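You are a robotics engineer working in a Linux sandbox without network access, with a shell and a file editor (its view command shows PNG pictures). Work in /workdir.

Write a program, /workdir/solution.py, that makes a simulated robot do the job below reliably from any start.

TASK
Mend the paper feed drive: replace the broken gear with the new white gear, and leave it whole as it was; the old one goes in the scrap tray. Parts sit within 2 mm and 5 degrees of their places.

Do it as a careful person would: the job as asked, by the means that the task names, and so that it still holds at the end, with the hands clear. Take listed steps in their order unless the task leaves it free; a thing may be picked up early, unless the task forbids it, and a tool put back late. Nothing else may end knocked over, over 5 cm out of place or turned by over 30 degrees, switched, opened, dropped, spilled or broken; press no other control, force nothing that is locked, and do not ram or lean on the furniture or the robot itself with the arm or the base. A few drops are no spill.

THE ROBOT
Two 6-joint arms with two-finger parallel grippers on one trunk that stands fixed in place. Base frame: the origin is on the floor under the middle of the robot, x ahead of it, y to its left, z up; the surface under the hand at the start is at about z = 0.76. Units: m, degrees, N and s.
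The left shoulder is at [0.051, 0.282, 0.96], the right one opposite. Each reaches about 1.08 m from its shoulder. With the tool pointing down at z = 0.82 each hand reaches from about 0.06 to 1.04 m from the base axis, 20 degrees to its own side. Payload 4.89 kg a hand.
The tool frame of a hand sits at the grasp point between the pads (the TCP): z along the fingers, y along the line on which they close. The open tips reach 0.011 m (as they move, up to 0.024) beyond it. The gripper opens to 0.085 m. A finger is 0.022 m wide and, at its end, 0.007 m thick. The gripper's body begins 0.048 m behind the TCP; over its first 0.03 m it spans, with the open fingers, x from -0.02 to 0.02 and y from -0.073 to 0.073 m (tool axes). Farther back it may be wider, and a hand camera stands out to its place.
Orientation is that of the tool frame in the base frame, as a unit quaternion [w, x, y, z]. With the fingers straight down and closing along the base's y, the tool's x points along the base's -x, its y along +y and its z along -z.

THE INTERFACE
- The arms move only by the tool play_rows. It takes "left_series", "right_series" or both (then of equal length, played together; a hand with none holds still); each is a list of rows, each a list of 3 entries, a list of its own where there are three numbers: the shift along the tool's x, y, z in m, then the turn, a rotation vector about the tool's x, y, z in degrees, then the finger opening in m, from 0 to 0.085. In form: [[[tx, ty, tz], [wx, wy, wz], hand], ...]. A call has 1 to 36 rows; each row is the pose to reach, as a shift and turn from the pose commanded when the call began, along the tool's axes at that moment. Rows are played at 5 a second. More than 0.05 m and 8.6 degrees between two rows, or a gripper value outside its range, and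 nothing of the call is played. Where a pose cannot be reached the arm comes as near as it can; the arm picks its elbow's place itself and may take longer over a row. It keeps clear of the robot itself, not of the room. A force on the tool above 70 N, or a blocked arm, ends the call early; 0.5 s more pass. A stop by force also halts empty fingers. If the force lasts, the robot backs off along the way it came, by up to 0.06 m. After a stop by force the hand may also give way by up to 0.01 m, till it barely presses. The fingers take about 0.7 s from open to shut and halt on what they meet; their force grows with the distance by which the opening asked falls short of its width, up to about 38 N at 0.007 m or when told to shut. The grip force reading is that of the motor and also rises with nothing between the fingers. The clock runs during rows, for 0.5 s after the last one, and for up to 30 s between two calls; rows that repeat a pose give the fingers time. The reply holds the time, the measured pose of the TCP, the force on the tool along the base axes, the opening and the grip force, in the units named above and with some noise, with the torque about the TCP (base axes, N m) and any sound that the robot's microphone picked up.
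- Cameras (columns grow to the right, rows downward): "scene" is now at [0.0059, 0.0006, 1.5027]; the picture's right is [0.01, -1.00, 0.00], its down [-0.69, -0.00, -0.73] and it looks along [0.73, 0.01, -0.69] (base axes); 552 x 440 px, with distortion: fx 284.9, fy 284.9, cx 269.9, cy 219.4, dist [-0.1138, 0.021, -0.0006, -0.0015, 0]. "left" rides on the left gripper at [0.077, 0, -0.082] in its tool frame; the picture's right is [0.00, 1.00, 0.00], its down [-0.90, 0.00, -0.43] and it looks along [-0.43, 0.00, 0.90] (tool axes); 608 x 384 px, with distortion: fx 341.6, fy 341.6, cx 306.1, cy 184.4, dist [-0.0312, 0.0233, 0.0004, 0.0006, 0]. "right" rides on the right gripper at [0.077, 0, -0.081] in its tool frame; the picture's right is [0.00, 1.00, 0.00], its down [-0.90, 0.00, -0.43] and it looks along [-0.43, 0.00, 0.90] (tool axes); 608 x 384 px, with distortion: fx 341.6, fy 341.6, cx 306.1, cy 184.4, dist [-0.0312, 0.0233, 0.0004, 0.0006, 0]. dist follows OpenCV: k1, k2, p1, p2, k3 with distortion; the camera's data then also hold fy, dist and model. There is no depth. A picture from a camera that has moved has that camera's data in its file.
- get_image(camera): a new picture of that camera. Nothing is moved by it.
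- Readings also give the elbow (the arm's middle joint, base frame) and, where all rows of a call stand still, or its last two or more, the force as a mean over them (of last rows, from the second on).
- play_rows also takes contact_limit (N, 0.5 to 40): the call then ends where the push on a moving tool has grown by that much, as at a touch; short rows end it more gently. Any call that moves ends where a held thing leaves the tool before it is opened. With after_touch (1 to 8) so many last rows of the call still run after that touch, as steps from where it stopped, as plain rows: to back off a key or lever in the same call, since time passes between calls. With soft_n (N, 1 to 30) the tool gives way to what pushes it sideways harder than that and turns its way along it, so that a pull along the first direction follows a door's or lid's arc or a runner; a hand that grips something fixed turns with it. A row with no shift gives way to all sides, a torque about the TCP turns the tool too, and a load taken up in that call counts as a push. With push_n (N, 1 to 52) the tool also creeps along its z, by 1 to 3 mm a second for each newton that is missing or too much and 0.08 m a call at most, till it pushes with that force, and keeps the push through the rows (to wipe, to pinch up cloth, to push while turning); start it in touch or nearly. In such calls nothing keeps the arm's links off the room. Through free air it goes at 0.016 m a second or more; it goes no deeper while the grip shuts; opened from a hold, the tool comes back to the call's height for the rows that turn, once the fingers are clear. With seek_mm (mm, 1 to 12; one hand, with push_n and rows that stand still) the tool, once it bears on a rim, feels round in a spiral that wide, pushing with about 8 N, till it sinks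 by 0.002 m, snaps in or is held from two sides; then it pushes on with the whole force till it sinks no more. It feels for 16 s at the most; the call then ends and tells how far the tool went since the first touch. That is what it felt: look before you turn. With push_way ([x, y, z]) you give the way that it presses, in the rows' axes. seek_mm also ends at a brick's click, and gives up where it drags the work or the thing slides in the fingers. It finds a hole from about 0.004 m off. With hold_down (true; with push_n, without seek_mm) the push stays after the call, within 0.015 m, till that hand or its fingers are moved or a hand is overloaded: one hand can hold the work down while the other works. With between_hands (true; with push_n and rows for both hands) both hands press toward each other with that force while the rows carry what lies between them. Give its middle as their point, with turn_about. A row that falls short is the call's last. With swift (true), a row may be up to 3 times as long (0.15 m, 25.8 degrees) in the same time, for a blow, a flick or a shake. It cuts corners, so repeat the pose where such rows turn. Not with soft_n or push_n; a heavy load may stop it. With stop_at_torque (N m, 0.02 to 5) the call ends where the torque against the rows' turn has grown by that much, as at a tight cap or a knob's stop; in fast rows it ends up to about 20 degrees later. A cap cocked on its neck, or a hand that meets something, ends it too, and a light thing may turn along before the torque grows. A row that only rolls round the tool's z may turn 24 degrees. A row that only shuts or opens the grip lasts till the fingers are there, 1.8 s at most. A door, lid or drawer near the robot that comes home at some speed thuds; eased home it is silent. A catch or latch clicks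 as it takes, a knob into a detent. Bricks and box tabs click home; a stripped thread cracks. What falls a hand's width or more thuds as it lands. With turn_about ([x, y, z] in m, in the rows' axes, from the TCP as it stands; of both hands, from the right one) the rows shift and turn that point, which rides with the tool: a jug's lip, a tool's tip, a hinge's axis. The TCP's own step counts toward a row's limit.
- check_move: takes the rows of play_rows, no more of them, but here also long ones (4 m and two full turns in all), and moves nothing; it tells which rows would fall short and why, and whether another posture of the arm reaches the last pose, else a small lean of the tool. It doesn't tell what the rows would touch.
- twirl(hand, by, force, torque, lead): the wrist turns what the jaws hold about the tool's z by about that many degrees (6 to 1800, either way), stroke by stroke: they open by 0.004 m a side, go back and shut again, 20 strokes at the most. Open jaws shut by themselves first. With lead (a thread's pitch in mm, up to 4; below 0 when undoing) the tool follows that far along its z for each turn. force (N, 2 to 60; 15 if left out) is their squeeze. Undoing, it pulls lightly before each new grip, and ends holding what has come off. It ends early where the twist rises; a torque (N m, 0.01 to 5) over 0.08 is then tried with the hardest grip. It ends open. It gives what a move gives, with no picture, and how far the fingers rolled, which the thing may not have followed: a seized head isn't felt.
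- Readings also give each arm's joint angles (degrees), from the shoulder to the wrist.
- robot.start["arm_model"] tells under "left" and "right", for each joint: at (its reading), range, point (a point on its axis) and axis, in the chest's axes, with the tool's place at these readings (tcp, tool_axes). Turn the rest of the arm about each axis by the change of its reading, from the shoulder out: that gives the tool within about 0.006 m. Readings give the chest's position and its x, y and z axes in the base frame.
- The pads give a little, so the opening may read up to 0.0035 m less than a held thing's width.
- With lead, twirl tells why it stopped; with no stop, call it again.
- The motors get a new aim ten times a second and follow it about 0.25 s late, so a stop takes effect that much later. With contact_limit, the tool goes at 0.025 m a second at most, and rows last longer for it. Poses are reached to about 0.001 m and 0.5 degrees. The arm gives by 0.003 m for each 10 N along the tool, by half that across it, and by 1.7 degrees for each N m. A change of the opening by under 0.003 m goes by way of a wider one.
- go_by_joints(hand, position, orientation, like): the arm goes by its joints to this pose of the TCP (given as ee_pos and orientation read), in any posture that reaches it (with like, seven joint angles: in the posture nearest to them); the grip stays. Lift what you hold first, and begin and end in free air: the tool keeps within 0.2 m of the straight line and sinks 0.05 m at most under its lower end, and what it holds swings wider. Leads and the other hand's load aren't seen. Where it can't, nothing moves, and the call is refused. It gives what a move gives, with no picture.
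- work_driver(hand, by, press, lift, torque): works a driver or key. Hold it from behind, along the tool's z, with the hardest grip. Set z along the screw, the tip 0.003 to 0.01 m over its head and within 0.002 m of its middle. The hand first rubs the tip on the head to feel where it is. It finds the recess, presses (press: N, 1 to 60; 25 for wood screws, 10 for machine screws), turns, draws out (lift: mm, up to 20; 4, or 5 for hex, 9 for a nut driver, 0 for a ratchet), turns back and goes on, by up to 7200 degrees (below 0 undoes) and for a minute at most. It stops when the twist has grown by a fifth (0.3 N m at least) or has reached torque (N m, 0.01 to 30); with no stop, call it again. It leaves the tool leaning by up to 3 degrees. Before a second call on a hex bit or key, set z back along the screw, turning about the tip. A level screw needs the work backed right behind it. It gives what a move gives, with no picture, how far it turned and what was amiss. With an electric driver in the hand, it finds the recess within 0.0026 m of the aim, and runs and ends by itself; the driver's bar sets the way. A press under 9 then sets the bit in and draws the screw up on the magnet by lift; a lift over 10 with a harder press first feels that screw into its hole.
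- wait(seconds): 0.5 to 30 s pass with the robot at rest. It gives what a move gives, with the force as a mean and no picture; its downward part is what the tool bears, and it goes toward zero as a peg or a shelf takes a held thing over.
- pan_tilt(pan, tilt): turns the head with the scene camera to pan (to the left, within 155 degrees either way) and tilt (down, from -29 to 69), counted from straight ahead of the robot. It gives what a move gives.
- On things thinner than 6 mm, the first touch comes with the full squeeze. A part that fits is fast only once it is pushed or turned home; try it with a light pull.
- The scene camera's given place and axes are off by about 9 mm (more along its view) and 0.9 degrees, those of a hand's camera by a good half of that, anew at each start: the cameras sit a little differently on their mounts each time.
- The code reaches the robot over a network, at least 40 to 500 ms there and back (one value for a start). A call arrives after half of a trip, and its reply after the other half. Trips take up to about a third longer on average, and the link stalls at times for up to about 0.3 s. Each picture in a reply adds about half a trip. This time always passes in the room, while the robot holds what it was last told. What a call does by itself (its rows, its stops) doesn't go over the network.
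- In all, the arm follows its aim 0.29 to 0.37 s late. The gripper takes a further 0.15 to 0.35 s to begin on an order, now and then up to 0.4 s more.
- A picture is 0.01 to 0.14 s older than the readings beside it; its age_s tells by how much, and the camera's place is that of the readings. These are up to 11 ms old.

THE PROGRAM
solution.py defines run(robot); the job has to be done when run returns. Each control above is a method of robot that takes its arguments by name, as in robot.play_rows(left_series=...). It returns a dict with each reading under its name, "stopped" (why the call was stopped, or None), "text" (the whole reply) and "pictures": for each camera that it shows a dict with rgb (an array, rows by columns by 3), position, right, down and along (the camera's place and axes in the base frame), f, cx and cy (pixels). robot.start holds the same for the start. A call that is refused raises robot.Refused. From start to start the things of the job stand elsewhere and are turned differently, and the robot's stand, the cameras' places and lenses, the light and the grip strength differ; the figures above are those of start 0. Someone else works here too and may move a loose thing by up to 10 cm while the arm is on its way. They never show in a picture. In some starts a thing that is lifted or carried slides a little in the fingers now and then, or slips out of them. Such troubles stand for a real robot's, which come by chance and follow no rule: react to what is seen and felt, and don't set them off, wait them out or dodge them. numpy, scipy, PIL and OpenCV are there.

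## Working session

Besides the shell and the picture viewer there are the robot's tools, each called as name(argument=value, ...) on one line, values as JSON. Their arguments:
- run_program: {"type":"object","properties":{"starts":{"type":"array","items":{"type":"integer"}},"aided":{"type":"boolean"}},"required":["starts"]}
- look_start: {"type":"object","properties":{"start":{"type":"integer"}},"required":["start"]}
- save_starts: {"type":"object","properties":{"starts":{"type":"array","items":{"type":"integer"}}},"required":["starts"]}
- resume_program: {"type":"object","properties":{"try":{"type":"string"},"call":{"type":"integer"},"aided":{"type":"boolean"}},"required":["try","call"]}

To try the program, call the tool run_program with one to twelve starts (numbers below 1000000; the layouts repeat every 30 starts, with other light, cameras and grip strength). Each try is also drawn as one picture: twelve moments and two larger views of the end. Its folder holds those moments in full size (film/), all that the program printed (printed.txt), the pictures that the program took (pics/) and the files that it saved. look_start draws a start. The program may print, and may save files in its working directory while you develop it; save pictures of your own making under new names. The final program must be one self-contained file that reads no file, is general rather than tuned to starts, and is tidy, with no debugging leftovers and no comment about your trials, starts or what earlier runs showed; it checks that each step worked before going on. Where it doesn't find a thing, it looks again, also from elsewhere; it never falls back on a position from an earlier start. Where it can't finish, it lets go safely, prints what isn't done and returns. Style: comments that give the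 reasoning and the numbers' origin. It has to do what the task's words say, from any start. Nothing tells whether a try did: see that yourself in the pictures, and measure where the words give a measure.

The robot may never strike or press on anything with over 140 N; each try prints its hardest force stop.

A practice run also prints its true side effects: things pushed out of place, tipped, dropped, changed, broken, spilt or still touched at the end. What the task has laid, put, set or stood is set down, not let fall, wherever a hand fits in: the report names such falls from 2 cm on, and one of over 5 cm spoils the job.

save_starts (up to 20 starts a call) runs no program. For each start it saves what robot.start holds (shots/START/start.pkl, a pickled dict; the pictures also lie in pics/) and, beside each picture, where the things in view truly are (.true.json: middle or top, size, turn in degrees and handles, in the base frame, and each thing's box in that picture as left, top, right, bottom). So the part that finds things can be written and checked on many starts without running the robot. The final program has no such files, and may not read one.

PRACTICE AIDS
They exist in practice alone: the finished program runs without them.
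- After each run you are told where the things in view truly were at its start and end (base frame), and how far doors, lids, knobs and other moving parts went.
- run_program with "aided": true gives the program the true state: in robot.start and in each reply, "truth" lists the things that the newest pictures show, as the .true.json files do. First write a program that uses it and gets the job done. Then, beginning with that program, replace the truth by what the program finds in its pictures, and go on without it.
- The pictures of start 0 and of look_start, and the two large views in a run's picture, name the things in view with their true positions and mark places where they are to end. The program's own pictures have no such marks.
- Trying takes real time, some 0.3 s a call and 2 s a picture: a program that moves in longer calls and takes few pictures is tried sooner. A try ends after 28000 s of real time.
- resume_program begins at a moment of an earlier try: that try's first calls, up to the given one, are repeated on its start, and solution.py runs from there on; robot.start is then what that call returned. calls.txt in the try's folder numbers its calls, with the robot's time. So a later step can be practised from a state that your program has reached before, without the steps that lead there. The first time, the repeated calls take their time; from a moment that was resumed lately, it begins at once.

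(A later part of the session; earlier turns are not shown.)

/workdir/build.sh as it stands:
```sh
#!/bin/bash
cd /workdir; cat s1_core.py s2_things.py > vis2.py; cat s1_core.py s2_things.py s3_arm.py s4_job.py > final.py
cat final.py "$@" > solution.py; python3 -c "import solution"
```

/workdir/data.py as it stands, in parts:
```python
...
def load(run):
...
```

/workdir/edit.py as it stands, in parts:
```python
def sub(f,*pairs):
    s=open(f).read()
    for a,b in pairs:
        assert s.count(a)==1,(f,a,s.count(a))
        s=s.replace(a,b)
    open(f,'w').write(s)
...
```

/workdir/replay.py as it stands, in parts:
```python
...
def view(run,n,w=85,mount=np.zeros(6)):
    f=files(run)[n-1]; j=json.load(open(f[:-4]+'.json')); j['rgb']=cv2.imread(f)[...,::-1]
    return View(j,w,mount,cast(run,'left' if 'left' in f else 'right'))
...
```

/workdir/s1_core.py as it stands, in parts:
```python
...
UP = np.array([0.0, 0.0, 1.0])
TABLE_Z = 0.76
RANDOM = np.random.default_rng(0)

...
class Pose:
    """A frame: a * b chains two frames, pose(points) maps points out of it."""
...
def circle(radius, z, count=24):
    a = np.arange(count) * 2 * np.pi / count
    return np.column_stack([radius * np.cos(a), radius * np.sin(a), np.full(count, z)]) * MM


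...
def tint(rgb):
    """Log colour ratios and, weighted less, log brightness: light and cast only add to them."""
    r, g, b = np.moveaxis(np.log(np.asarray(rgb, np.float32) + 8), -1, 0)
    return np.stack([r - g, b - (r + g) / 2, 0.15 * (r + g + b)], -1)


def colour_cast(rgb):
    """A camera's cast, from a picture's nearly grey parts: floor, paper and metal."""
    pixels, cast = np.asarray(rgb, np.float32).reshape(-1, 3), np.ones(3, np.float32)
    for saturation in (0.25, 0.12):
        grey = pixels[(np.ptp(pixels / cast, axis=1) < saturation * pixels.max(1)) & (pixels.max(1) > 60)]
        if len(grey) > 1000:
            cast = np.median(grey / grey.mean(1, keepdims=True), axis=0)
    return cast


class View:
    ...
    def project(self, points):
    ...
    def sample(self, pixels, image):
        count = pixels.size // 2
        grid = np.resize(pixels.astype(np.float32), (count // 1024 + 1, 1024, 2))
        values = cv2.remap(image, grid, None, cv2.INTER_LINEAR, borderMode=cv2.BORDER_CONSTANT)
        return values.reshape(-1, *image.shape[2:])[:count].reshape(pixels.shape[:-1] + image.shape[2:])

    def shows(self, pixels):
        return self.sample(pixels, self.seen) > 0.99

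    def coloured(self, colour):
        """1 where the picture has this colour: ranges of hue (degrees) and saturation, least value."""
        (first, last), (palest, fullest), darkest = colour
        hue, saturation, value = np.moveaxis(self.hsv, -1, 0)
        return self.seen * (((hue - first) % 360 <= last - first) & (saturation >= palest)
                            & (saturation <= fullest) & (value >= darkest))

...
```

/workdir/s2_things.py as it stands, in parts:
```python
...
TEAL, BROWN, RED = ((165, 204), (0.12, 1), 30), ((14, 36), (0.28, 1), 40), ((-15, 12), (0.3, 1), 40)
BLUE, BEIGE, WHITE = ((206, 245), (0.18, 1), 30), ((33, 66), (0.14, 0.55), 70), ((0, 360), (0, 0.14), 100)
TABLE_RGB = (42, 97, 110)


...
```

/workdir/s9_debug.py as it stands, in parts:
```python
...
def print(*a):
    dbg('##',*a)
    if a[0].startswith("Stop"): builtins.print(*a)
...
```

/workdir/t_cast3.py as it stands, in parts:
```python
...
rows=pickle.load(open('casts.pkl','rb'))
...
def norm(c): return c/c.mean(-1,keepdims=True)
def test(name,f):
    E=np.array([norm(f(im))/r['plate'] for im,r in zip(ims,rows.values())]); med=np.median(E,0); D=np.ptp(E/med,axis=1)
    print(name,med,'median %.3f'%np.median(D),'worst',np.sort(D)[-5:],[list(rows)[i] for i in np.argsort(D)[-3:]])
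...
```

View /workdir/pics/z1.png

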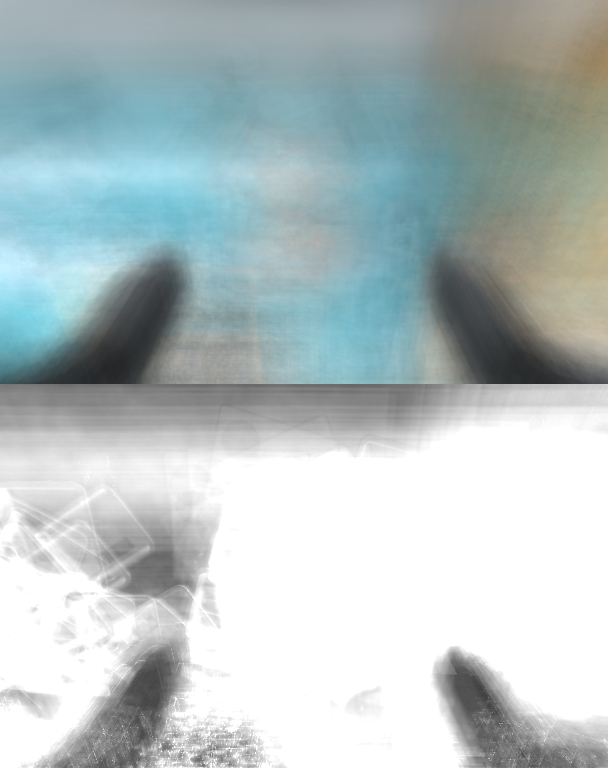

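```bash
cd /workdir; cat >> t_cast3.py <<'E'
T=np.array([0.59,1.15,1.26])
def new(im,sats,k=0.7):
    px=im.reshape(-1,3); px=px[px.max(1)>60]; sh=px/px.mean(1,keepdims=True)
    cast=np.median(sh[(px[:,0]<k*px[:,1])&(px[:,2]>0.8*px[:,1])],0)/T
    for s in sats:
        g=sh[np.ptp(sh/cast,axis=1)<s]
        if len(g)>1000: cast=np.median(g,0)
    return cast
for sats in ((),(0.15,),(0.2,0.12),(0.15,0.1),(0.25,0.12)):
    test(str(sats),lambda im:new(im,sats))
# synthetic stronger casts
rng=np.random.default_rng(0)
for sats in ((0.2,0.12),(0.15,0.1),(0.25,0.12)):
  for c in ((0.75,1,1.25),(1.25,1,0.75),(1,1.15,1),(1,0.87,1)):
    c=np.array(c); D=[]
    for im,r in list(zip(ims,rows.values()))[::2]:
        b=norm(r['plate']*[1.02,.987,.992]); im2=np.clip(im/b*c,0,255)[::2,::2]
        D.append(np.ptp(norm(new(im2,sats))/norm(c)))
    print(sats,c,np.sort(D)[-4:])
E
sed -i 's/^test(.fingers/#&/' t_cast3.py; python3 t_cast3.py | tail -19
```

```text
old [1.021 0.987 0.992] median 0.016 worst [0.045 0.052 0.053 0.075 0.525] [(60, 'right'), (113, 'left'), (114, 'right')]
table [0.584 1.132 1.255] median 0.021 worst [0.075 0.078 0.085 0.102 0.111] [(113, 'left'), (114, 'left'), (117, 'right')]
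() [1.060 0.970 0.974] median 0.037 worst [0.118 0.121 0.129 0.146 0.169] [(111, 'left'), (63, 'left'), (114, 'left')]
(0.15,) [1.022 0.987 0.991] median 0.016 worst [0.044 0.046 0.053 0.053 0.074] [(60, 'right'), (97, 'left'), (113, 'left')]
(0.2, 0.12) [1.021 0.987 0.993] median 0.016 worst [0.046 0.046 0.051 0.052 0.076] [(97, 'left'), (60, 'right'), (113, 'left')]
(0.15, 0.1) [1.021 0.987 0.993] median 0.017 worst [0.046 0.046 0.051 0.052 0.076] [(97, 'left'), (60, 'right'), (113, 'left')]
(0.25, 0.12) [1.021 0.987 0.993] median 0.016 worst [0.046 0.046 0.051 0.052 0.076] [(97, 'left'), (60, 'right'), (113, 'left')]
(0.2, 0.12) [0.750 1.000 1.250] [0.045 0.052 0.076 0.276]
(0.2, 0.12) [1.250 1.000 0.750] [0.040 0.045 0.052 0.075]
(0.2, 0.12) [1.000 1.150 1.000] [0.040 0.045 0.051 0.076]
(0.2, 0.12) [1.000 0.870 1.000] [0.040 0.046 0.051 0.076]
(0.15, 0.1) [0.750 1.000 1.250] [0.217 0.223 0.237 0.275]
(0.15, 0.1) [1.250 1.000 0.750] [0.040 0.045 0.052 0.075]
(0.15, 0.1) [1.000 1.150 1.000] [0.040 0.046 0.051 0.076]
(0.15, 0.1) [1.000 0.870 1.000] [0.040 0.046 0.051 0.076]
(0.25, 0.12) [0.750 1.000 1.250] [0.040 0.045 0.052 0.076]
(0.25, 0.12) [1.250 1.000 0.750] [0.040 0.045 0.052 0.075]
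(0.25, 0.12) [1.000 1.150 1.000] [0.040 0.045 0.051 0.076]
(0.25, 0.12) [1.000 0.870 1.000] [0.040 0.046 0.051 0.076]
```

```bash
cd /workdir; cat >> t_cast3.py <<'E'
print()
def new2(im,sats=(0.2,0.12),T=np.array([0.5,1.17,1.33]),show=False):
    px=im.reshape(-1,3); px=px[px.max(1)>60]; sh=px/px.mean(1,keepdims=True)
    t=np.median(sh[np.argsort(sh[:,0]-sh[:,2])[:len(sh)//4]],0)
    if show: return t
    cast=t/T
    for s in sats:
        g=sh[np.ptp(sh/cast,axis=1)<s]
        if len(g)>1000: cast=np.median(g,0)
    return cast
E=np.array([norm(new2(im,show=True)/(r['plate']*[1.02,.987,.992])) for im,r in zip(ims,rows.values())]); T2=np.median(E,0); print(T2,np.sort(np.ptp(E/T2,axis=1))[-8:])
for sats in ((0.2,0.12),(0.25,0.12)):
  test(str(sats),lambda im:new2(im,sats,T2))
  for c in ((0.75,1,1.25),(1.25,1,0.75),(1,1.15,1),(1,0.87,1)):
    c=np.array(c); D=[]
    for im,r in list(zip(ims,rows.values())):
        b=norm(r['plate']*[1.02,.987,.992]); im2=np.clip(im/b*c,0,255)[::2,::2]
        D.append(np.ptp(norm(new2(im2,sats,T2))/norm(c)))
    print(sats,c,np.sort(D)[-4:])
E
sed -i '/^for sats in ((),/,/^    print(sats,c,np.sort(D)\[-4:\])/d' t_cast3.py; python3 t_cast3.py | tail -12
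```

```text
[0.572 1.155 1.273] [0.155 0.161 0.168 0.189 0.192 0.213 0.217 0.223]
(0.2, 0.12) [1.021 0.987 0.993] median 0.016 worst [0.046 0.046 0.051 0.052 0.076] [(97, 'left'), (60, 'right'), (113, 'left')]
(0.2, 0.12) [0.750 1.000 1.250] [0.046 0.052 0.052 0.076]
(0.2, 0.12) [1.250 1.000 0.750] [0.045 0.052 0.052 0.075]
(0.2, 0.12) [1.000 1.150 1.000] [0.046 0.051 0.052 0.076]
(0.2, 0.12) [1.000 0.870 1.000] [0.046 0.051 0.052 0.076]
(0.25, 0.12) [1.021 0.987 0.993] median 0.016 worst [0.046 0.046 0.051 0.052 0.076] [(97, 'left'), (60, 'right'), (113, 'left')]
(0.25, 0.12) [0.750 1.000 1.250] [0.046 0.052 0.052 0.076]
(0.25, 0.12) [1.250 1.000 0.750] [0.045 0.052 0.052 0.075]
(0.25, 0.12) [1.000 1.150 1.000] [0.046 0.051 0.052 0.076]
(0.25, 0.12) [1.000 0.870 1.000] [0.046 0.051 0.052 0.076]
```

```bash
cd /workdir; cat > t_cast4.py <<'E'
from replay import *
import pickle
np.set_printoptions(precision=3)
rows=pickle.load(open('casts.pkl','rb'))
ims=[cv2.imread(r['f'])[::2,::2,::-1].astype(np.float32) for r in rows.values()]
def norm(c): return c/c.mean(-1,keepdims=True)
for dark in (40,60):
  for fr in (4,6,10,20):
    out=[]
    for im,r in zip(ims,rows.values()):
        px=im.reshape(-1,3); px=px[px.max(1)>dark]; sh=norm(px)
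        out.append(norm(np.median(sh[np.argsort(sh[:,0]/(sh[:,2]+.01))[:len(sh)//fr]],0)/(r['plate']*[1.02,.987,.992])))
    E=np.array(out); T=np.median(E,0); print(dark,fr,T,np.sort(np.ptp(E/T,axis=1))[-5:], norm(np.array(TABLE_RGB,float)))
E
python3 t_cast4.py
```

```text
40 4 [0.577 1.153 1.270] [0.186 0.199 0.214 0.227 0.234] [0.506 1.169 1.325]
40 6 [0.547 1.164 1.289] [0.113 0.127 0.127 0.144 0.149] [0.506 1.169 1.325]
40 10 [0.525 1.173 1.302] [0.099 0.100 0.103 0.109 0.117] [0.506 1.169 1.325]
40 20 [0.504 1.180 1.314] [0.091 0.092 0.093 0.094 0.109] [0.506 1.169 1.325]
60 4 [0.573 1.154 1.272] [0.190 0.192 0.212 0.216 0.219] [0.506 1.169 1.325]
60 6 [0.545 1.165 1.290] [0.114 0.123 0.127 0.143 0.151] [0.506 1.169 1.325]
60 10 [0.524 1.173 1.303] [0.097 0.098 0.099 0.108 0.117] [0.506 1.169 1.325]
60 20 [0.504 1.181 1.314] [0.090 0.092 0.092 0.094 0.110] [0.506 1.169 1.325]
```

```bash
cd /workdir; cat edit.py; cat > p13.py <<'E'
from edit import *
sub('s1_core.py',
('TABLE_Z = 0.76\n','TABLE_Z, TABLE_RGB = 0.76, (42, 97, 110)\n'),
('''    """A camera's cast, from a picture's nearly grey parts: floor, paper and metal."""
    pixels, cast = np.asarray(rgb, np.float32).reshape(-1, 3), np.ones(3, np.float32)
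    for saturation in (0.25, 0.12):
        grey = pixels[(np.ptp(pixels / cast, axis=1) < saturation * pixels.max(1)) & (pixels.max(1) > 60)]
        if len(grey) > 1000:
            cast = np.median(grey / grey.mean(1, keepdims=True), axis=0)
    return cast
''','''    """A camera's cast: roughly from the table, a picture's bluest tenth; then from the grey floor, paper and metal."""
    pixels = np.asarray(rgb, np.float32).reshape(-1, 3)
    pixels = pixels[pixels.max(1) > 50]
    shades = pixels / pixels.mean(1, keepdims=True)
    table = shades[np.argsort(tint(pixels) @ (1, -1, 0))[:len(pixels) // 10]]
    cast = np.median(table, axis=0) / TABLE_RGB * np.mean(TABLE_RGB)
    for saturation in (0.22, 0.12):
        grey = shades[np.ptp(shades / cast, axis=1) < saturation]
        if len(grey) > 1000:
            cast = np.median(grey, axis=0)
    return cast.astype(np.float32)
'''))
sub('s2_things.py',('TABLE_RGB = (42, 97, 110)\n',''))
E
python3 p13.py; ./build.sh s9_debug.py; cat > t_cast5.py <<'E'
from replay import *
import pickle
np.set_printoptions(precision=3)
rows=pickle.load(open('casts.pkl','rb'))
def norm(c): return c/c.mean(-1,keepdims=True)
ims=[cv2.imread(r['f'])[::2,::2,::-1].astype(np.float32) for r in rows.values()]
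for c in (None,(0.72,1,1.28),(1.28,1,0.72),(1,1.15,1),(1,0.87,1)):
    D=[]
    for im,r in zip(ims,rows.values()):
        b=norm(r['plate']*[1.02,.987,.992]); cc=b if c is None else np.array(c)
        D.append(np.ptp(norm(colour_cast(np.clip(im/b*cc,0,255)))/norm(cc)))
    print(c,np.sort(D)[-4:])
# colour margins
S={}
for run in sorted({r['run'] for r in rows.values()}):
    L=pickle.load(open(f'runs/{run}/log.pkl','rb'))
    for e in L:
        for name,(p,R,share) in e['after'].items():
            if 'gear' in name and (share>0.5 or '114' in run) and share<1:
                v=view(run,e['n'],e['w'],e['mount']); pts=v.project(Pose(p,R)(circle(15,15.6 if 'blue' in name else 9.25)))
                k=v.shows(pts)
                if k.sum()>8:
                    col={'blue gear':BLUE,'broken gear':BEIGE,'white gear':WHITE}[name]
                    S.setdefault(name,[]).append((*np.median(v.sample(pts,v.hsv)[k],0),v.sample(pts,v.coloured(col)).mean(),run,e['n']))
for name,s in S.items():
    A=np.array([x[:4] for x in s]); print(name,len(A)); print(np.percentile(A,[0,1,5,50,95,99,100],axis=0).T)
    print([(s[i][4:],round(float(s[i][3]),2)) for i in np.argsort(A[:,3])[:6]])
E
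python3 t_cast5.py
```

```text
def sub(f,*pairs):
    s=open(f).read()
    for a,b in pairs:
        assert s.count(a)==1,(f,a,s.count(a))
        s=s.replace(a,b)
    open(f,'w').write(s)
def between_marks(f,a,b,new):
    s=open(f).read(); i=s.index(a); j=s.index(b,i) if b else len(s)
    open(f,'w').write(s[:i]+new+s[j:])
None [0.046 0.051 0.052 0.076]
(0.72, 1, 1.28) [0.045 0.053 0.053 0.076]
(1.28, 1, 0.72) [0.044 0.052 0.053 0.075]
(1, 1.15, 1) [0.045 0.052 0.052 0.076]
(1, 0.87, 1) [0.046 0.052 0.052 0.076]
blue gear 422
[[207.326 207.927 214.442 219.162 222.831 224.797 225.434]
 [  0.312   0.392   0.472   0.680   0.728   0.747   0.820]
 [ 45.638  69.376  88.322 141.742 189.114 205.126 215.023]
 [  0.426   0.487   0.682   1.000   1.000   1.000   1.000]]
[(('025_start71', 39), 0.43), (('025_start70', 35), 0.46), (('025_start71', 33), 0.48), (('025_start71', 40), 0.49), (('025_start71', 34), 0.49), (('025_start71', 42), 0.49)]
broken gear 180
[[ 37.486  38.125  38.553  40.540  41.942  42.326  43.205]
 [  0.306   0.311   0.334   0.372   0.402   0.407   0.412]
 [ 95.000 107.426 124.458 191.658 247.415 266.187 270.232]
 [  0.699   0.717   0.791   1.000   1.000   1.000   1.000]]
[(('029_start99', 26), 0.7), (('024_start62', 24), 0.72), (('023_start2', 18), 0.72), (('022_start43', 21), 0.73), (('026_start91', 28), 0.75), (('025_start77', 18), 0.76)]
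white gear 206
[[ 15.963  21.720  25.132  29.554  34.398  36.048 280.317]
 [  0.013   0.030   0.042   0.067   0.091   0.106   0.171]
 [107.193 113.439 131.848 187.502 252.567 261.197 278.799]
 [  0.125   0.547   0.659   1.000   1.000   1.000   1.000]]
[(('022_start46', 21), 0.13), (('023_start2', 21), 0.53), (('022_start43', 48), 0.55), (('022_start43', 49), 0.55), (('025_start70', 22), 0.57), (('024_start67', 21), 0.62)]
```

```bash
cd /workdir; python3 - <<'E'
from edit import *
sub('s2_things.py',("((33, 66), (0.14, 0.55), 70), ((0, 360), (0, 0.14), 100)","((31, 60), (0.18, 0.55), 60), ((0, 360), (0, 0.17), 80)"))
E
./build.sh s9_debug.py; grep '^##' runs/030*/debug.txt | grep -v Done; echo; grep -h 'CAL' runs/030*/debug.txt | awk '{print $(NF-1)}' | sort | head -3; for k in 'standing cover' 'held cover' 'placed cover' 'standing blue' 'held blue' 'placed blue' 'standing broken' 'held broken' 'placed broken' 'standing white' 'held white' 'placed white'; do echo "$k: $(grep -h "$k" runs/030*/debug.txt runs/029*/debug.txt | sed 's/.*share \([0-9.]*\).*/\1/' | sort | head -6 | tr '\n' ' ')"; done
```

```text
runs/030_start114/debug.txt:## Going on from a fresh look: the broken gear has moved.
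runs/030_start114/debug.txt:## Stopping, because the broken gear is not to be seen. Not done: scrap the broken gear, fit the white gear, refit the blue gear, refit the cover, check the scrap tray.
runs/030_start120/debug.txt:## Going on from a fresh look: the cover slipped out of the fingers.

0.72
0.74
0.74
standing cover: 0.17 0.66 0.67 0.68 0.68 0.71 
held cover: 0.61 0.67 0.71 0.77 0.78 0.78 
placed cover: 0.77 0.80 0.80 0.81 0.82 0.83 
standing blue: 0.77 0.77 0.79 0.81 0.82 0.82 
held blue: 0.48 0.53 0.75 0.77 0.77 0.77 
placed blue: 0.79 0.79 0.80 0.81 0.81 0.82 
standing broken: 0.00 0.76 0.78 0.79 0.81 0.82 
held broken: 0.54 0.58 0.70 0.75 0.76 0.78 
placed broken: 0.00 0.82 0.82 0.84 0.86 0.87 
standing white: 0.92 0.93 0.95 0.95 0.95 0.95 
held white: 0.79 0.79 0.81 0.81 0.82 0.83 
placed white: 0.87 0.87 0.88 0.88 0.88 0.89 
```

run_program(starts=[114,122,123,124,125,126,127,128,129,130,131,132], aided=true)

```text
start 114: the program ran to its end; ended at 222 s after 112 calls; force stops 0; side effects: none; picture: runs/031_start114/film.png
truly, at the start (base frame, m): black gear middle [0.79, -0.007, 0.81], turned -90.0 degrees; white gear middle [0.698, 0.126, 0.777], turned -51.0 degrees; blue gear middle [0.79, -0.062, 0.816], turned -90.0 degrees; clear gear cover middle [0.79, -0.03, 0.82], turned -90.0 degrees; broken gear middle [0.79, -0.034, 0.814], turned -90.0 degrees; scrap tray top [0.676, -0.235, 0.764], turned -104.0 degrees; gear peg board middle [0.703, 0.18, 0.768], turned -51.0 degrees; scrap tray middle [0.676, -0.235, 0.772], turned -104.0 degrees; leaflet middle [0.949, 0.084, 0.893], turned -86.0 degrees; printer module middle [0.908, -0.369, 0.779], turned 88.0 degrees; small module board middle [0.927, -0.369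, 0.786], turned 88.0 degrees; printer module middle [0.909, -0.449, 0.779], turned 88.0 degrees; small module board middle [0.929, -0.45, 0.786], turned 88.0 degrees
truly, at the end (base frame, m): black gear middle [0.79, -0.007, 0.81], turned -90.0 degrees; white gear middle [0.79, -0.033, 0.814], turned -45.0 degrees; blue gear middle [0.79, -0.062, 0.817], turned -90.0 degrees; clear gear cover middle [0.79, -0.03, 0.82], turned -90.0 degrees; broken gear middle [0.674, -0.233, 0.775], turned -89.0 degrees; scrap tray top [0.676, -0.235, 0.764], turned -104.0 degrees; scrap tray middle [0.676, -0.235, 0.772], turned -104.0 degrees

start 122: the program ran to its end; ended at 233 s after 105 calls; force stops 0; side effects: none; picture: runs/031_start122/film.png
truly, at the start (base frame, m): black gear middle [0.84, -0.007, 0.81], turned -90.0 degrees; white gear middle [0.74, 0.186, 0.777], turned -78.0 degrees; blue gear middle [0.84, -0.062, 0.816], turned -90.0 degrees; clear gear cover middle [0.84, -0.03, 0.82], turned -90.0 degrees; broken gear middle [0.84, -0.034, 0.814], turned -90.0 degrees; scrap tray top [0.786, -0.324, 0.764], turned -109.0 degrees; gear peg board middle [0.769, 0.231, 0.768], turned -78.0 degrees
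truly, at the end (base frame, m): black gear middle [0.84, -0.007, 0.81], turned -90.0 degrees; white gear middle [0.84, -0.034, 0.814], turned -78.0 degrees; blue gear middle [0.84, -0.062, 0.816], turned -97.0 degrees; clear gear cover middle [0.84, -0.03, 0.82], turned -90.0 degrees; broken gear middle [0.785, -0.324, 0.775], turned -95.0 degrees; scrap tray top [0.786, -0.324, 0.764], turned -109.0 degrees

start 123: the program ran to its end; ended at 236 s after 109 calls; force stops 0; side effects: none; picture: runs/031_start123/film.png
truly, at the start (base frame, m): black gear middle [0.79, 0.143, 0.81], turned -90.0 degrees; white gear middle [0.689, 0.349, 0.777], turned -90.0 degrees; blue gear middle [0.79, 0.088, 0.816], turned -90.0 degrees; clear gear cover middle [0.79, 0.12, 0.82], turned -90.0 degrees; broken gear middle [0.79, 0.116, 0.814], turned -90.0 degrees; scrap tray top [0.699, 0.119, 0.767], turned 0.0 degrees; gear peg board middle [0.728, 0.387, 0.768], turned -90.0 degrees; scrap tray middle [0.698, 0.119, 0.775], turned 0.0 degrees; leaflet middle [0.977, 0.27, 0.893], turned -87.0 degrees
truly, at the end (base frame, m): black gear middle [0.79, 0.143, 0.81], turned -90.0 degrees; white gear middle [0.79, 0.116, 0.814], turned -90.0 degrees; blue gear middle [0.79, 0.087, 0.816], turned -90.0 degrees; clear gear cover middle [0.79, 0.12, 0.82], turned -90.0 degrees; broken gear middle [0.698, 0.121, 0.778], turned -89.0 degrees; scrap tray top [0.699, 0.119, 0.767], turned 0.0 degrees; gear peg board middle [0.727, 0.388, 0.768], turned -90.0 degrees

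start 124: the program ran to its end; ended at 229 s after 112 calls; force stops 0; side effects: none; picture: runs/031_start124/film.png
truly, at the start (base frame, m): black gear middle [0.84, -0.007, 0.81], turned -90.0 degrees; white gear middle [0.735, 0.212, 0.777], turned -120.0 degrees; blue gear middle [0.84, -0.062, 0.816], turned -90.0 degrees; clear gear cover middle [0.84, -0.03, 0.82], turned -90.0 degrees; broken gear middle [0.84, -0.034, 0.814], turned -90.0 degrees; scrap tray top [0.737, -0.04, 0.767], turned -129.0 degrees; scrap tray middle [0.736, -0.04, 0.775], turned -129.0 degrees; gear peg board middle [0.788, 0.226, 0.768], turned -120.0 degrees
truly, at the end (base frame, m): black gear middle [0.84, -0.007, 0.81], turned -90.0 degrees; white gear middle [0.84, -0.033, 0.814], turned -120.0 degrees; blue gear middle [0.84, -0.063, 0.817], turned -89.0 degrees; clear gear cover middle [0.84, -0.03, 0.82], turned -90.0 degrees; broken gear middle [0.735, -0.039, 0.778], turned -84.0 degrees; scrap tray top [0.737, -0.04, 0.767], turned -129.0 degrees

start 125: the program ran to its end; ended at 243 s after 112 calls; force stops 0; side effects: none; picture: runs/031_start125/film.png
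truly, at the start (base frame, m): black gear middle [0.79, -0.007, 0.81], turned -90.0 degrees; white gear middle [0.628, 0.17, 0.777], turned -93.0 degrees; blue gear middle [0.79, -0.062, 0.816], turned -90.0 degrees; clear gear cover middle [0.79, -0.03, 0.82], turned -90.0 degrees; broken gear middle [0.79, -0.034, 0.814], turned -90.0 degrees; scrap tray top [0.692, -0.289, 0.764], turned -70.0 degrees; scrap tray middle [0.692, -0.289, 0.772], turned -70.0 degrees; gear peg board middle [0.668, 0.206, 0.768], turned -93.0 degrees; printer module middle [0.908, -0.369, 0.779], turned 88.0 degrees; small module board middle [0.927, -0.369, 0.786], turned 88.0 degrees; printer module middle [0.909, -0.449, 0.779], turned 88.0 degrees; small module board middle [0.928, -0.45, 0.786], turned 88.0 degrees
truly, at the end (base frame, m): black gear middle [0.79, -0.007, 0.81], turned -90.0 degrees; white gear middle [0.79, -0.034, 0.814], turned -80.0 degrees; blue gear middle [0.79, -0.062, 0.817], turned -82.0 degrees; clear gear cover middle [0.79, -0.03, 0.82], turned -90.0 degrees; broken gear middle [0.692, -0.288, 0.775], turned -85.0 degrees; scrap tray top [0.692, -0.289, 0.764], turned -70.0 degrees; scrap tray middle [0.692, -0.289, 0.772], turned -70.0 degrees

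start 126: the program ran to its end; ended at 256 s after 109 calls; force stops 0; side effects: none; picture: runs/031_start126/film.png
truly, at the start (base frame, m): black gear middle [0.79, 0.143, 0.81], turned -90.0 degrees; white gear middle [0.677, 0.357, 0.777], turned -94.0 degrees; blue gear middle [0.79, 0.088, 0.816], turned -90.0 degrees; clear gear cover middle [0.79, 0.12, 0.82], turned -90.0 degrees; broken gear middle [0.79, 0.116, 0.814], turned -90.0 degrees; scrap tray top [0.695, 0.033, 0.767], turned 58.0 degrees; gear peg board middle [0.718, 0.392, 0.768], turned -94.0 degrees; scrap tray middle [0.695, 0.033, 0.775], turned 58.0 degrees
truly, at the end (base frame, m): black gear middle [0.79, 0.143, 0.81], turned -90.0 degrees; white gear middle [0.79, 0.116, 0.814], turned -80.0 degrees; blue gear middle [0.79, 0.087, 0.817], turned -90.0 degrees; clear gear cover middle [0.79, 0.12, 0.82], turned -90.0 degrees; broken gear middle [0.694, 0.034, 0.778], turned -91.0 degrees; scrap tray top [0.695, 0.033, 0.767], turned 58.0 degrees; gear peg board middle [0.718, 0.392, 0.768], turned -94.0 degrees

start 127: the program ran to its end; ended at 254 s after 116 calls; force stops 0; side effects: none; picture: runs/031_start127/film.png
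truly, at the start (base frame, m): black gear middle [0.84, 0.143, 0.81], turned -90.0 degrees; white gear middle [0.716, 0.352, 0.777], turned -108.0 degrees; blue gear middle [0.84, 0.088, 0.816], turned -90.0 degrees; clear gear cover middle [0.84, 0.12, 0.82], turned -90.0 degrees; broken gear middle [0.84, 0.116, 0.814], turned -90.0 degrees; scrap tray top [0.745, -0.08, 0.764], turned -94.0 degrees; scrap tray middle [0.745, -0.08, 0.772], turned -94.0 degrees; gear peg board middle [0.764, 0.376, 0.768], turned -108.0 degrees
truly, at the end (base frame, m): black gear middle [0.84, 0.143, 0.81], turned -90.0 degrees; white gear middle [0.84, 0.116, 0.814], turned -105.0 degrees; blue gear middle [0.84, 0.087, 0.816], turned -90.0 degrees; clear gear cover middle [0.84, 0.12, 0.82], turned -90.0 degrees; broken gear middle [0.745, -0.081, 0.775], turned -94.0 degrees; scrap tray top [0.745, -0.08, 0.764], turned -94.0 degrees; gear peg board middle [0.763, 0.377, 0.768], turned -108.0 degrees

start 128: the program ran to its end; ended at 258 s after 114 calls; force stops 0; side effects: none; picture: runs/031_start128/film.png
truly, at the start (base frame, m): black gear middle [0.74, 0.143, 0.81], turned -90.0 degrees; white gear middle [0.645, 0.377, 0.777], turned -123.0 degrees; blue gear middle [0.74, 0.088, 0.816], turned -90.0 degrees; clear gear cover middle [0.74, 0.12, 0.82], turned -90.0 degrees; broken gear middle [0.74, 0.116, 0.814], turned -90.0 degrees; scrap tray top [0.725, -0.111, 0.764], turned -105.0 degrees; scrap tray middle [0.725, -0.111, 0.772], turned -105.0 degrees; gear peg board middle [0.698, 0.388, 0.768], turned -123.0 degrees; printer module middle [0.858, -0.219, 0.779], turned 88.0 degrees; small module board middle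 [0.877, -0.219, 0.786], turned 88.0 degrees; printer module middle [0.859, -0.299, 0.779], turned 88.0 degrees
truly, at the end (base frame, m): black gear middle [0.74, 0.143, 0.81], turned -90.0 degrees; white gear middle [0.74, 0.116, 0.814], turned -122.0 degrees; blue gear middle [0.74, 0.088, 0.816], turned -82.0 degrees; clear gear cover middle [0.74, 0.12, 0.82], turned -90.0 degrees; broken gear middle [0.726, -0.11, 0.775], turned -92.0 degrees; scrap tray top [0.725, -0.111, 0.764], turned -105.0 degrees; gear peg board middle [0.699, 0.39, 0.768], turned -125.0 degrees

start 129: the program ran to its end; ended at 283 s after 113 calls; force stops 0; side effects: none; picture: runs/031_start129/film.png
truly, at the start (base frame, m): black gear middle [0.84, 0.043, 0.81], turned -90.0 degrees; white gear middle [0.75, 0.242, 0.777], turned -104.0 degrees; blue gear middle [0.84, -0.012, 0.816], turned -90.0 degrees; clear gear cover middle [0.84, 0.02, 0.82], turned -90.0 degrees; broken gear middle [0.84, 0.016, 0.814], turned -90.0 degrees; scrap tray top [0.728, 0.047, 0.767], turned 120.0 degrees; scrap tray middle [0.728, 0.047, 0.775], turned 120.0 degrees; gear peg board middle [0.797, 0.27, 0.768], turned -104.0 degrees
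truly, at the end (base frame, m): black gear middle [0.84, 0.043, 0.81], turned -90.0 degrees; white gear middle [0.84, 0.017, 0.814], turned -105.0 degrees; blue gear middle [0.84, -0.012, 0.816], turned -90.0 degrees; clear gear cover middle [0.84, 0.02, 0.82], turned -90.0 degrees; broken gear middle [0.726, 0.046, 0.778], turned -90.0 degrees; scrap tray top [0.728, 0.047, 0.767], turned 120.0 degrees

start 130: the program ran to its end; ended at 244 s after 109 calls; force stops 0; side effects: none; picture: runs/031_start130/film.png
truly, at the start (base frame, m): black gear middle [0.74, 0.043, 0.81], turned -90.0 degrees; white gear middle [0.656, 0.214, 0.777], turned -98.0 degrees; blue gear middle [0.74, -0.012, 0.816], turned -90.0 degrees; clear gear cover middle [0.74, 0.02, 0.82], turned -90.0 degrees; broken gear middle [0.74, 0.016, 0.814], turned -90.0 degrees; scrap tray top [0.643, -0.192, 0.764], turned -61.0 degrees; gear peg board middle [0.699, 0.246, 0.768], turned -98.0 degrees; scrap tray middle [0.643, -0.192, 0.772], turned -61.0 degrees; leaflet middle [0.93, 0.205, 0.893], turned -86.0 degrees
truly, at the end (base frame, m): black gear middle [0.74, 0.043, 0.81], turned -90.0 degrees; white gear middle [0.74, 0.016, 0.814], turned -105.0 degrees; blue gear middle [0.74, -0.013, 0.816], turned -90.0 degrees; clear gear cover middle [0.74, 0.02, 0.82], turned -90.0 degrees; broken gear middle [0.643, -0.19, 0.775], turned -81.0 degrees; scrap tray top [0.643, -0.192, 0.764], turned -61.0 degrees

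start 131: the program ran to its end; ended at 269 s after 108 calls; force stops 0; side effects: none; picture: runs/031_start131/film.png
truly, at the start (base frame, m): black gear middle [0.79, 0.093, 0.81], turned -90.0 degrees; white gear middle [0.708, 0.236, 0.777], turned -79.0 degrees; blue gear middle [0.79, 0.038, 0.816], turned -90.0 degrees; clear gear cover middle [0.79, 0.07, 0.82], turned -90.0 degrees; broken gear middle [0.79, 0.066, 0.814], turned -90.0 degrees; scrap tray top [0.759, -0.228, 0.764], turned -107.0 degrees; gear peg board middle [0.737, 0.281, 0.768], turned -79.0 degrees; scrap tray middle [0.759, -0.228, 0.772], turned -107.0 degrees; leaflet middle [0.968, 0.251, 0.893], turned -86.0 degrees
truly, at the end (base frame, m): black gear middle [0.79, 0.093, 0.81], turned -90.0 degrees; white gear middle [0.79, 0.067, 0.814], turned -75.0 degrees; blue gear middle [0.79, 0.037, 0.816], turned -98.0 degrees; clear gear cover middle [0.79, 0.07, 0.82], turned -90.0 degrees; broken gear middle [0.758, -0.227, 0.775], turned -91.0 degrees; scrap tray top [0.759, -0.228, 0.764], turned -107.0 degrees

start 132: the program ran to its end; ended at 277 s after 108 calls; force stops 0; side effects: none; picture: runs/031_start132/film.png
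truly, at the start (base frame, m): black gear middle [0.84, -0.057, 0.81], turned -90.0 degrees; white gear middle [0.748, 0.128, 0.777], turned -103.0 degrees; blue gear middle [0.84, -0.112, 0.816], turned -90.0 degrees; clear gear cover middle [0.84, -0.08, 0.82], turned -90.0 degrees; broken gear middle [0.84, -0.084, 0.814], turned -90.0 degrees; scrap tray top [0.746, -0.055, 0.767], turned -50.0 degrees; gear peg board middle [0.794, 0.156, 0.768], turned -103.0 degrees; scrap tray middle [0.746, -0.055, 0.776], turned -50.0 degrees
truly, at the end (base frame, m): black gear middle [0.84, -0.057, 0.81], turned -90.0 degrees; white gear middle [0.84, -0.084, 0.814], turned -104.0 degrees; blue gear middle [0.84, -0.113, 0.816], turned -91.0 degrees; clear gear cover middle [0.84, -0.08, 0.82], turned -90.0 degrees; broken gear middle [0.745, -0.055, 0.778], turned -95.0 degrees; scrap tray top [0.746, -0.055, 0.767], turned -50.0 degrees
```

```bash
cd /workdir; grep '^##' runs/031*/debug.txt | grep -v Done; cat s9_drop.py; cat s9_move.py
```

```text
# simulated slips: the fingers open for a moment on the way
DROP=dict(rng=None,done=set(),step=0)
CHANCE=[0.0,0.4,0.3,0.4,0.4,0.5,0]
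_travel=Job.travel; _bring=Job.bring
def bring(self,part,goal,**k):
    if DROP['rng'] is None: DROP['rng']=np.random.default_rng(int(abs(self.board.pose.p[0])*1e7))
    DROP['armed']=DROP['rng'].random()<CHANCE[DROP['step']]
    _bring(self,part,goal,**k); DROP['step']+=1
def travel(self,goal,opening=85):
    arm=self.arm
    if arm.load and DROP['armed']:
        DROP['armed']=False; rng=DROP['rng']; part=arm.load
        way=between([arm.aim,goal],10); _travel(self,way[int(rng.uniform(*WHERE)*(len(way)-1))])
        arm.load=None; arm.opening=85; d=unit((goal.p-arm.aim.p)*(1,1,0))
        arm.move(Pose(arm.aim.p+d*0.03*rng.uniform(0,1)+UP*0.035,arm.aim.R),step=5,rest=2)
        part.lost=True; part.pose=part.pose.at_height_of(Pose(TABLE_Z*UP)); arm.look(); dbg('## DROP',part.name,ps(part.pose),{k:v for k,v in TRUTH[NAMES[part.name]].items() if k in('centre','tilt','yaw')})
        raise Setback('dropped')
    _travel(self,goal,opening)
WHERE=(0,1)
Job.travel=travel; Job.bring=bring

# simulated moves: the beliefs about board and tray are put off, the snap goes unheard
_survey=Job.survey
def survey(self):
    _survey(self); rng=np.random.default_rng(int(abs(self.board.pose.p[0])*1e7))
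    for s in (self.board,self.tray):
        a=rng.uniform(0,6.28); d=rng.uniform(25,90); new=Pose(s.pose.p+np.array([np.cos(a),np.sin(a),0])*d*MM,s.pose.R@turn(UP,rng.uniform(-15,15)))
        if s is self.board: self.white.pose=new*s.pose.inv()*self.white.pose
        s.pose=new; dbg('## MOVED',s.name,ps(new))
Job.survey=survey
_playx=Arm.play
def playx(self,*a,**k):
    r=_playx(self,*a,**k); self.heard=''; return r
Arm.play=playx
wrap_method(Job,'holds_fast',lambda s,r,t:dbg('## holds_fast',r))
```

```bash
cd /workdir; ./build.sh s9_debug.py s9_drop.py; python3 -c "import ast;ast.parse(open('solution.py').read())"
```

```text
(no output)
```

run_program(starts=[133,134,135,136,137,138,139,140,141,142], aided=true)

```text
start 133: the program ran to its end; ended at 398 s after 158 calls; force stops 0; side effects: none; picture: runs/032_start133/film.png
truly, at the start (base frame, m): black gear middle [0.84, 0.143, 0.81], turned -90.0 degrees; white gear middle [0.714, 0.325, 0.777], turned -115.0 degrees; blue gear middle [0.84, 0.088, 0.816], turned -90.0 degrees; clear gear cover middle [0.84, 0.12, 0.82], turned -90.0 degrees; broken gear middle [0.84, 0.116, 0.814], turned -90.0 degrees; scrap tray top [0.736, -0.062, 0.764], turned -68.0 degrees; gear peg board middle [0.765, 0.343, 0.768], turned -115.0 degrees; scrap tray middle [0.736, -0.062, 0.772], turned -68.0 degrees
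truly, at the end (base frame, m): black gear middle [0.84, 0.143, 0.81], turned -90.0 degrees; white gear middle [0.84, 0.116, 0.814], turned -120.0 degrees; blue gear middle [0.84, 0.087, 0.816], turned -95.0 degrees; clear gear cover middle [0.84, 0.12, 0.82], turned 90.0 degrees; broken gear middle [0.737, -0.063, 0.775], turned -75.0 degrees; scrap tray top [0.736, -0.062, 0.764], turned -68.0 degrees; gear peg board middle [0.764, 0.344, 0.768], turned -115.0 degrees

start 134: the program ran to its end; ended at 349 s after 154 calls; force stops 0; side effects: none; picture: runs/032_start134/film.png
truly, at the start (base frame, m): black gear middle [0.89, -0.057, 0.81], turned -90.0 degrees; white gear middle [0.749, 0.11, 0.777], turned -117.0 degrees; blue gear middle [0.89, -0.112, 0.816], turned -90.0 degrees; clear gear cover middle [0.89, -0.08, 0.82], turned -90.0 degrees; broken gear middle [0.89, -0.084, 0.814], turned -90.0 degrees; scrap tray top [0.814, -0.284, 0.764], turned -59.0 degrees; scrap tray middle [0.814, -0.284, 0.772], turned -59.0 degrees; gear peg board middle [0.8, 0.127, 0.768], turned -117.0 degrees; printer module middle [1.008, -0.419, 0.779], turned 88.0 degrees; small module board middle [1.027, -0.419, 0.786], turned 88.0 degrees
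truly, at the end (base frame, m): black gear middle [0.89, -0.057, 0.81], turned -90.0 degrees; white gear middle [0.89, -0.084, 0.814], turned 98.0 degrees; blue gear middle [0.89, -0.113, 0.816], turned -89.0 degrees; clear gear cover middle [0.89, -0.08, 0.82], turned -90.0 degrees; broken gear middle [0.816, -0.279, 0.775], turned -92.0 degrees; scrap tray top [0.816, -0.28, 0.764], turned -62.0 degrees

start 135: the program ran to its end; ended at 313 s after 137 calls; force stops 0; side effects: none; picture: runs/032_start135/film.png
truly, at the start (base frame, m): black gear middle [0.74, -0.007, 0.81], turned -90.0 degrees; white gear middle [0.624, 0.2, 0.777], turned -107.0 degrees; blue gear middle [0.74, -0.062, 0.816], turned -90.0 degrees; clear gear cover middle [0.74, -0.03, 0.82], turned -90.0 degrees; broken gear middle [0.74, -0.034, 0.814], turned -90.0 degrees; scrap tray top [0.649, -0.181, 0.764], turned -65.0 degrees; gear peg board middle [0.672, 0.225, 0.768], turned -107.0 degrees; scrap tray middle [0.649, -0.181, 0.772], turned -65.0 degrees; leaflet middle [0.933, 0.12, 0.893], turned -93.0 degrees; printer module middle [0.858, -0.369, 0.779], turned 88.0 degrees
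truly, at the end (base frame, m): black gear middle [0.74, -0.007, 0.81], turned -90.0 degrees; white gear middle [0.74, -0.034, 0.814], turned -100.0 degrees; blue gear middle [0.74, -0.062, 0.816], turned -92.0 degrees; clear gear cover middle [0.74, -0.03, 0.82], turned -90.0 degrees; broken gear middle [0.647, -0.18, 0.775], turned -95.0 degrees; scrap tray top [0.649, -0.181, 0.764], turned -65.0 degrees

start 136: the program ran to its end; ended at 415 s after 185 calls; force stops 0; side effects: none; picture: runs/032_start136/film.png
truly, at the start (base frame, m): black gear middle [0.79, 0.043, 0.81], turned -90.0 degrees; white gear middle [0.738, 0.181, 0.777], turned -69.0 degrees; blue gear middle [0.79, -0.012, 0.816], turned -90.0 degrees; clear gear cover middle [0.79, 0.02, 0.82], turned -90.0 degrees; broken gear middle [0.79, 0.016, 0.814], turned -90.0 degrees; scrap tray top [0.699, -0.235, 0.764], turned -90.0 degrees; scrap tray middle [0.699, -0.235, 0.772], turned -90.0 degrees; gear peg board middle [0.76, 0.23, 0.768], turned -69.0 degrees
truly, at the end (base frame, m): black gear middle [0.79, 0.043, 0.81], turned -90.0 degrees; white gear middle [0.79, 0.016, 0.814], turned -77.0 degrees; blue gear middle [0.79, -0.012, 0.816], turned 91.0 degrees; clear gear cover middle [0.79, 0.02, 0.82], turned 90.0 degrees; broken gear middle [0.7, -0.235, 0.775], turned 81.0 degrees; scrap tray top [0.699, -0.235, 0.764], turned -90.0 degrees

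start 137: the program ran to its end; ended at 570 s after 210 calls; force stops 0; side effects: none; picture: runs/032_start137/film.png
truly, at the start (base frame, m): black gear middle [0.84, -0.007, 0.81], turned -90.0 degrees; white gear middle [0.759, 0.108, 0.777], turned -83.0 degrees; blue gear middle [0.84, -0.062, 0.816], turned -90.0 degrees; clear gear cover middle [0.84, -0.03, 0.82], turned -90.0 degrees; broken gear middle [0.84, -0.034, 0.814], turned -90.0 degrees; scrap tray top [0.785, -0.301, 0.764], turned -119.0 degrees; scrap tray middle [0.785, -0.301, 0.772], turned -119.0 degrees; gear peg board middle [0.792, 0.151, 0.768], turned -83.0 degrees
truly, at the end (base frame, m): black gear middle [0.84, -0.007, 0.81], turned -89.0 degrees; white gear middle [0.84, -0.034, 0.814], turned -109.0 degrees; blue gear middle [0.84, -0.062, 0.816], turned 145.0 degrees; clear gear cover middle [0.766, -0.029, 0.778], turned -91.0 degrees; broken gear middle [0.785, -0.301, 0.775], turned -89.0 degrees; scrap tray top [0.785, -0.301, 0.764], turned -119.0 degrees
Stopping, because there is no way to grip the cover. Not done: refit the cover, check the scrap tray.

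start 138: the program ran to its end; ended at 277 s after 136 calls; force stops 0; side effects: none; picture: runs/032_start138/film.png
truly, at the start (base frame, m): black gear middle [0.84, -0.007, 0.81], turned -90.0 degrees; white gear middle [0.685, 0.148, 0.777], turned -104.0 degrees; blue gear middle [0.84, -0.062, 0.816], turned -90.0 degrees; clear gear cover middle [0.84, -0.03, 0.82], turned -90.0 degrees; broken gear middle [0.84, -0.034, 0.814], turned -90.0 degrees; scrap tray top [0.794, -0.296, 0.764], turned -121.0 degrees; gear peg board middle [0.731, 0.176, 0.768], turned -104.0 degrees; scrap tray middle [0.794, -0.296, 0.772], turned -121.0 degrees; leaflet middle [1.004, 0.122, 0.893], turned -84.0 degrees
truly, at the end (base frame, m): black gear middle [0.84, -0.007, 0.81], turned -91.0 degrees; white gear middle [0.84, -0.034, 0.814], turned -105.0 degrees; blue gear middle [0.84, -0.062, 0.816], turned 146.0 degrees; clear gear cover middle [0.84, -0.03, 0.82], turned -90.0 degrees; broken gear middle [0.797, -0.302, 0.775], turned -89.0 degrees; scrap tray top [0.796, -0.302, 0.764], turned -119.0 degrees

start 139: the program ran to its end; ended at 266 s after 127 calls; force stops 0; side effects: none; picture: runs/032_start139/film.png
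truly, at the start (base frame, m): black gear middle [0.79, 0.043, 0.81], turned -90.0 degrees; white gear middle [0.651, 0.242, 0.777], turned -107.0 degrees; blue gear middle [0.79, -0.012, 0.816], turned -90.0 degrees; clear gear cover middle [0.79, 0.02, 0.82], turned -90.0 degrees; broken gear middle [0.79, 0.016, 0.814], turned -90.0 degrees; scrap tray top [0.685, -0.056, 0.764], turned 103.0 degrees; gear peg board middle [0.698, 0.267, 0.768], turned -107.0 degrees; scrap tray middle [0.685, -0.056, 0.772], turned 103.0 degrees; leaflet middle [0.949, 0.199, 0.893], turned -85.0 degrees
truly, at the end (base frame, m): black gear middle [0.79, 0.043, 0.81], turned -90.0 degrees; white gear middle [0.79, 0.017, 0.814], turned -105.0 degrees; blue gear middle [0.79, -0.012, 0.816], turned -92.0 degrees; clear gear cover middle [0.79, 0.02, 0.82], turned -90.0 degrees; broken gear middle [0.686, -0.056, 0.775], turned -93.0 degrees; scrap tray top [0.685, -0.056, 0.764], turned 103.0 degrees; gear peg board middle [0.698, 0.267, 0.768], turned -107.0 degrees

start 140: the program ran to its end; ended at 292 s after 136 calls; force stops 0; side effects: none; picture: runs/032_start140/film.png
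truly, at the start (base frame, m): black gear middle [0.74, 0.093, 0.81], turned -90.0 degrees; white gear middle [0.636, 0.294, 0.777], turned -73.0 degrees; blue gear middle [0.74, 0.038, 0.816], turned -90.0 degrees; clear gear cover middle [0.74, 0.07, 0.82], turned -90.0 degrees; broken gear middle [0.74, 0.066, 0.814], turned -90.0 degrees; scrap tray top [0.725, -0.165, 0.764], turned -86.0 degrees; scrap tray middle [0.725, -0.165, 0.772], turned -86.0 degrees; gear peg board middle [0.661, 0.341, 0.768], turned -73.0 degrees
truly, at the end (base frame, m): black gear middle [0.74, 0.093, 0.81], turned -90.0 degrees; white gear middle [0.74, 0.066, 0.814], turned -70.0 degrees; blue gear middle [0.74, 0.037, 0.816], turned -92.0 degrees; clear gear cover middle [0.74, 0.07, 0.82], turned -90.0 degrees; broken gear middle [0.724, -0.166, 0.775], turned -98.0 degrees; scrap tray top [0.725, -0.165, 0.764], turned -86.0 degrees; gear peg board middle [0.66, 0.34, 0.768], turned -73.0 degrees

start 141: the program ran to its end; ended at 453 s after 210 calls; force stops 0; side effects: none; picture: runs/032_start141/film.png
truly, at the start (base frame, m): black gear middle [0.74, -0.007, 0.81], turned -90.0 degrees; white gear middle [0.649, 0.192, 0.777], turned -79.0 degrees; blue gear middle [0.74, -0.062, 0.816], turned -90.0 degrees; clear gear cover middle [0.74, -0.03, 0.82], turned -90.0 degrees; broken gear middle [0.74, -0.034, 0.814], turned -90.0 degrees; scrap tray top [0.665, -0.252, 0.764], turned -61.0 degrees; scrap tray middle [0.665, -0.252, 0.772], turned -61.0 degrees; gear peg board middle [0.679, 0.236, 0.768], turned -79.0 degrees; printer module middle [0.858, -0.369, 0.779], turned 88.0 degrees; small module board middle [0.877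, -0.369, 0.786], turned 88.0 degrees; printer module middle [0.859, -0.449, 0.779], turned 88.0 degrees; small module board middle [0.878, -0.45, 0.786], turned 88.0 degrees; printer module middle [0.926, -0.37, 0.779], turned 89.0 degrees; small module board middle [0.945, -0.371, 0.786], turned 89.0 degrees; printer module middle [0.925, -0.45, 0.779], turned 90.0 degrees
truly, at the end (base frame, m): black gear middle [0.74, -0.007, 0.81], turned -90.0 degrees; white gear middle [0.74, -0.033, 0.814], turned -78.0 degrees; blue gear middle [0.74, -0.063, 0.816], turned -33.0 degrees; clear gear cover middle [0.74, -0.03, 0.82], turned 90.0 degrees; broken gear middle [0.661, -0.24, 0.775], turned -87.0 degrees; scrap tray top [0.661, -0.241, 0.764], turned -57.0 degrees; scrap tray middle [0.661, -0.241, 0.772], turned -57.0 degrees; gear peg board middle [0.679, 0.236, 0.768], turned -79.0 degrees

start 142: the program ran to its end; ended at 366 s after 167 calls; force stops 0; side effects: none; picture: runs/032_start142/film.png
truly, at the start (base frame, m): black gear middle [0.79, -0.007, 0.81], turned -90.0 degrees; white gear middle [0.674, 0.129, 0.777], turned -96.0 degrees; blue gear middle [0.79, -0.062, 0.816], turned -90.0 degrees; clear gear cover middle [0.79, -0.03, 0.82], turned -90.0 degrees; broken gear middle [0.79, -0.034, 0.814], turned -90.0 degrees; scrap tray top [0.726, -0.234, 0.764], turned -61.0 degrees; scrap tray middle [0.726, -0.234, 0.772], turned -61.0 degrees; gear peg board middle [0.716, 0.163, 0.768], turned -96.0 degrees; printer module middle [0.908, -0.369, 0.779], turned 88.0 degrees; small module board middle [0.927, -0.369, 0.786], turned 88.0 degrees; printer module middle [0.909, -0.449, 0.779], turned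 88.0 degrees; small module board middle [0.928, -0.45, 0.786], turned 88.0 degrees; leaflet middle [0.976, 0.175, 0.893], turned -81.0 degrees; printer module middle [0.976, -0.37, 0.779], turned 89.0 degrees; small module board middle [0.995, -0.371, 0.786], turned 89.0 degrees; printer module middle [0.975, -0.45, 0.779], turned 90.0 degrees
truly, at the end (base frame, m): black gear middle [0.79, -0.007, 0.81], turned -90.0 degrees; white gear middle [0.79, -0.033, 0.814], turned -89.0 degrees; blue gear middle [0.79, -0.062, 0.816], turned 143.0 degrees; clear gear cover middle [0.79, -0.03, 0.82], turned -90.0 degrees; broken gear middle [0.726, -0.233, 0.775], turned -91.0 degrees; scrap tray top [0.726, -0.234, 0.764], turned -61.0 degrees
```

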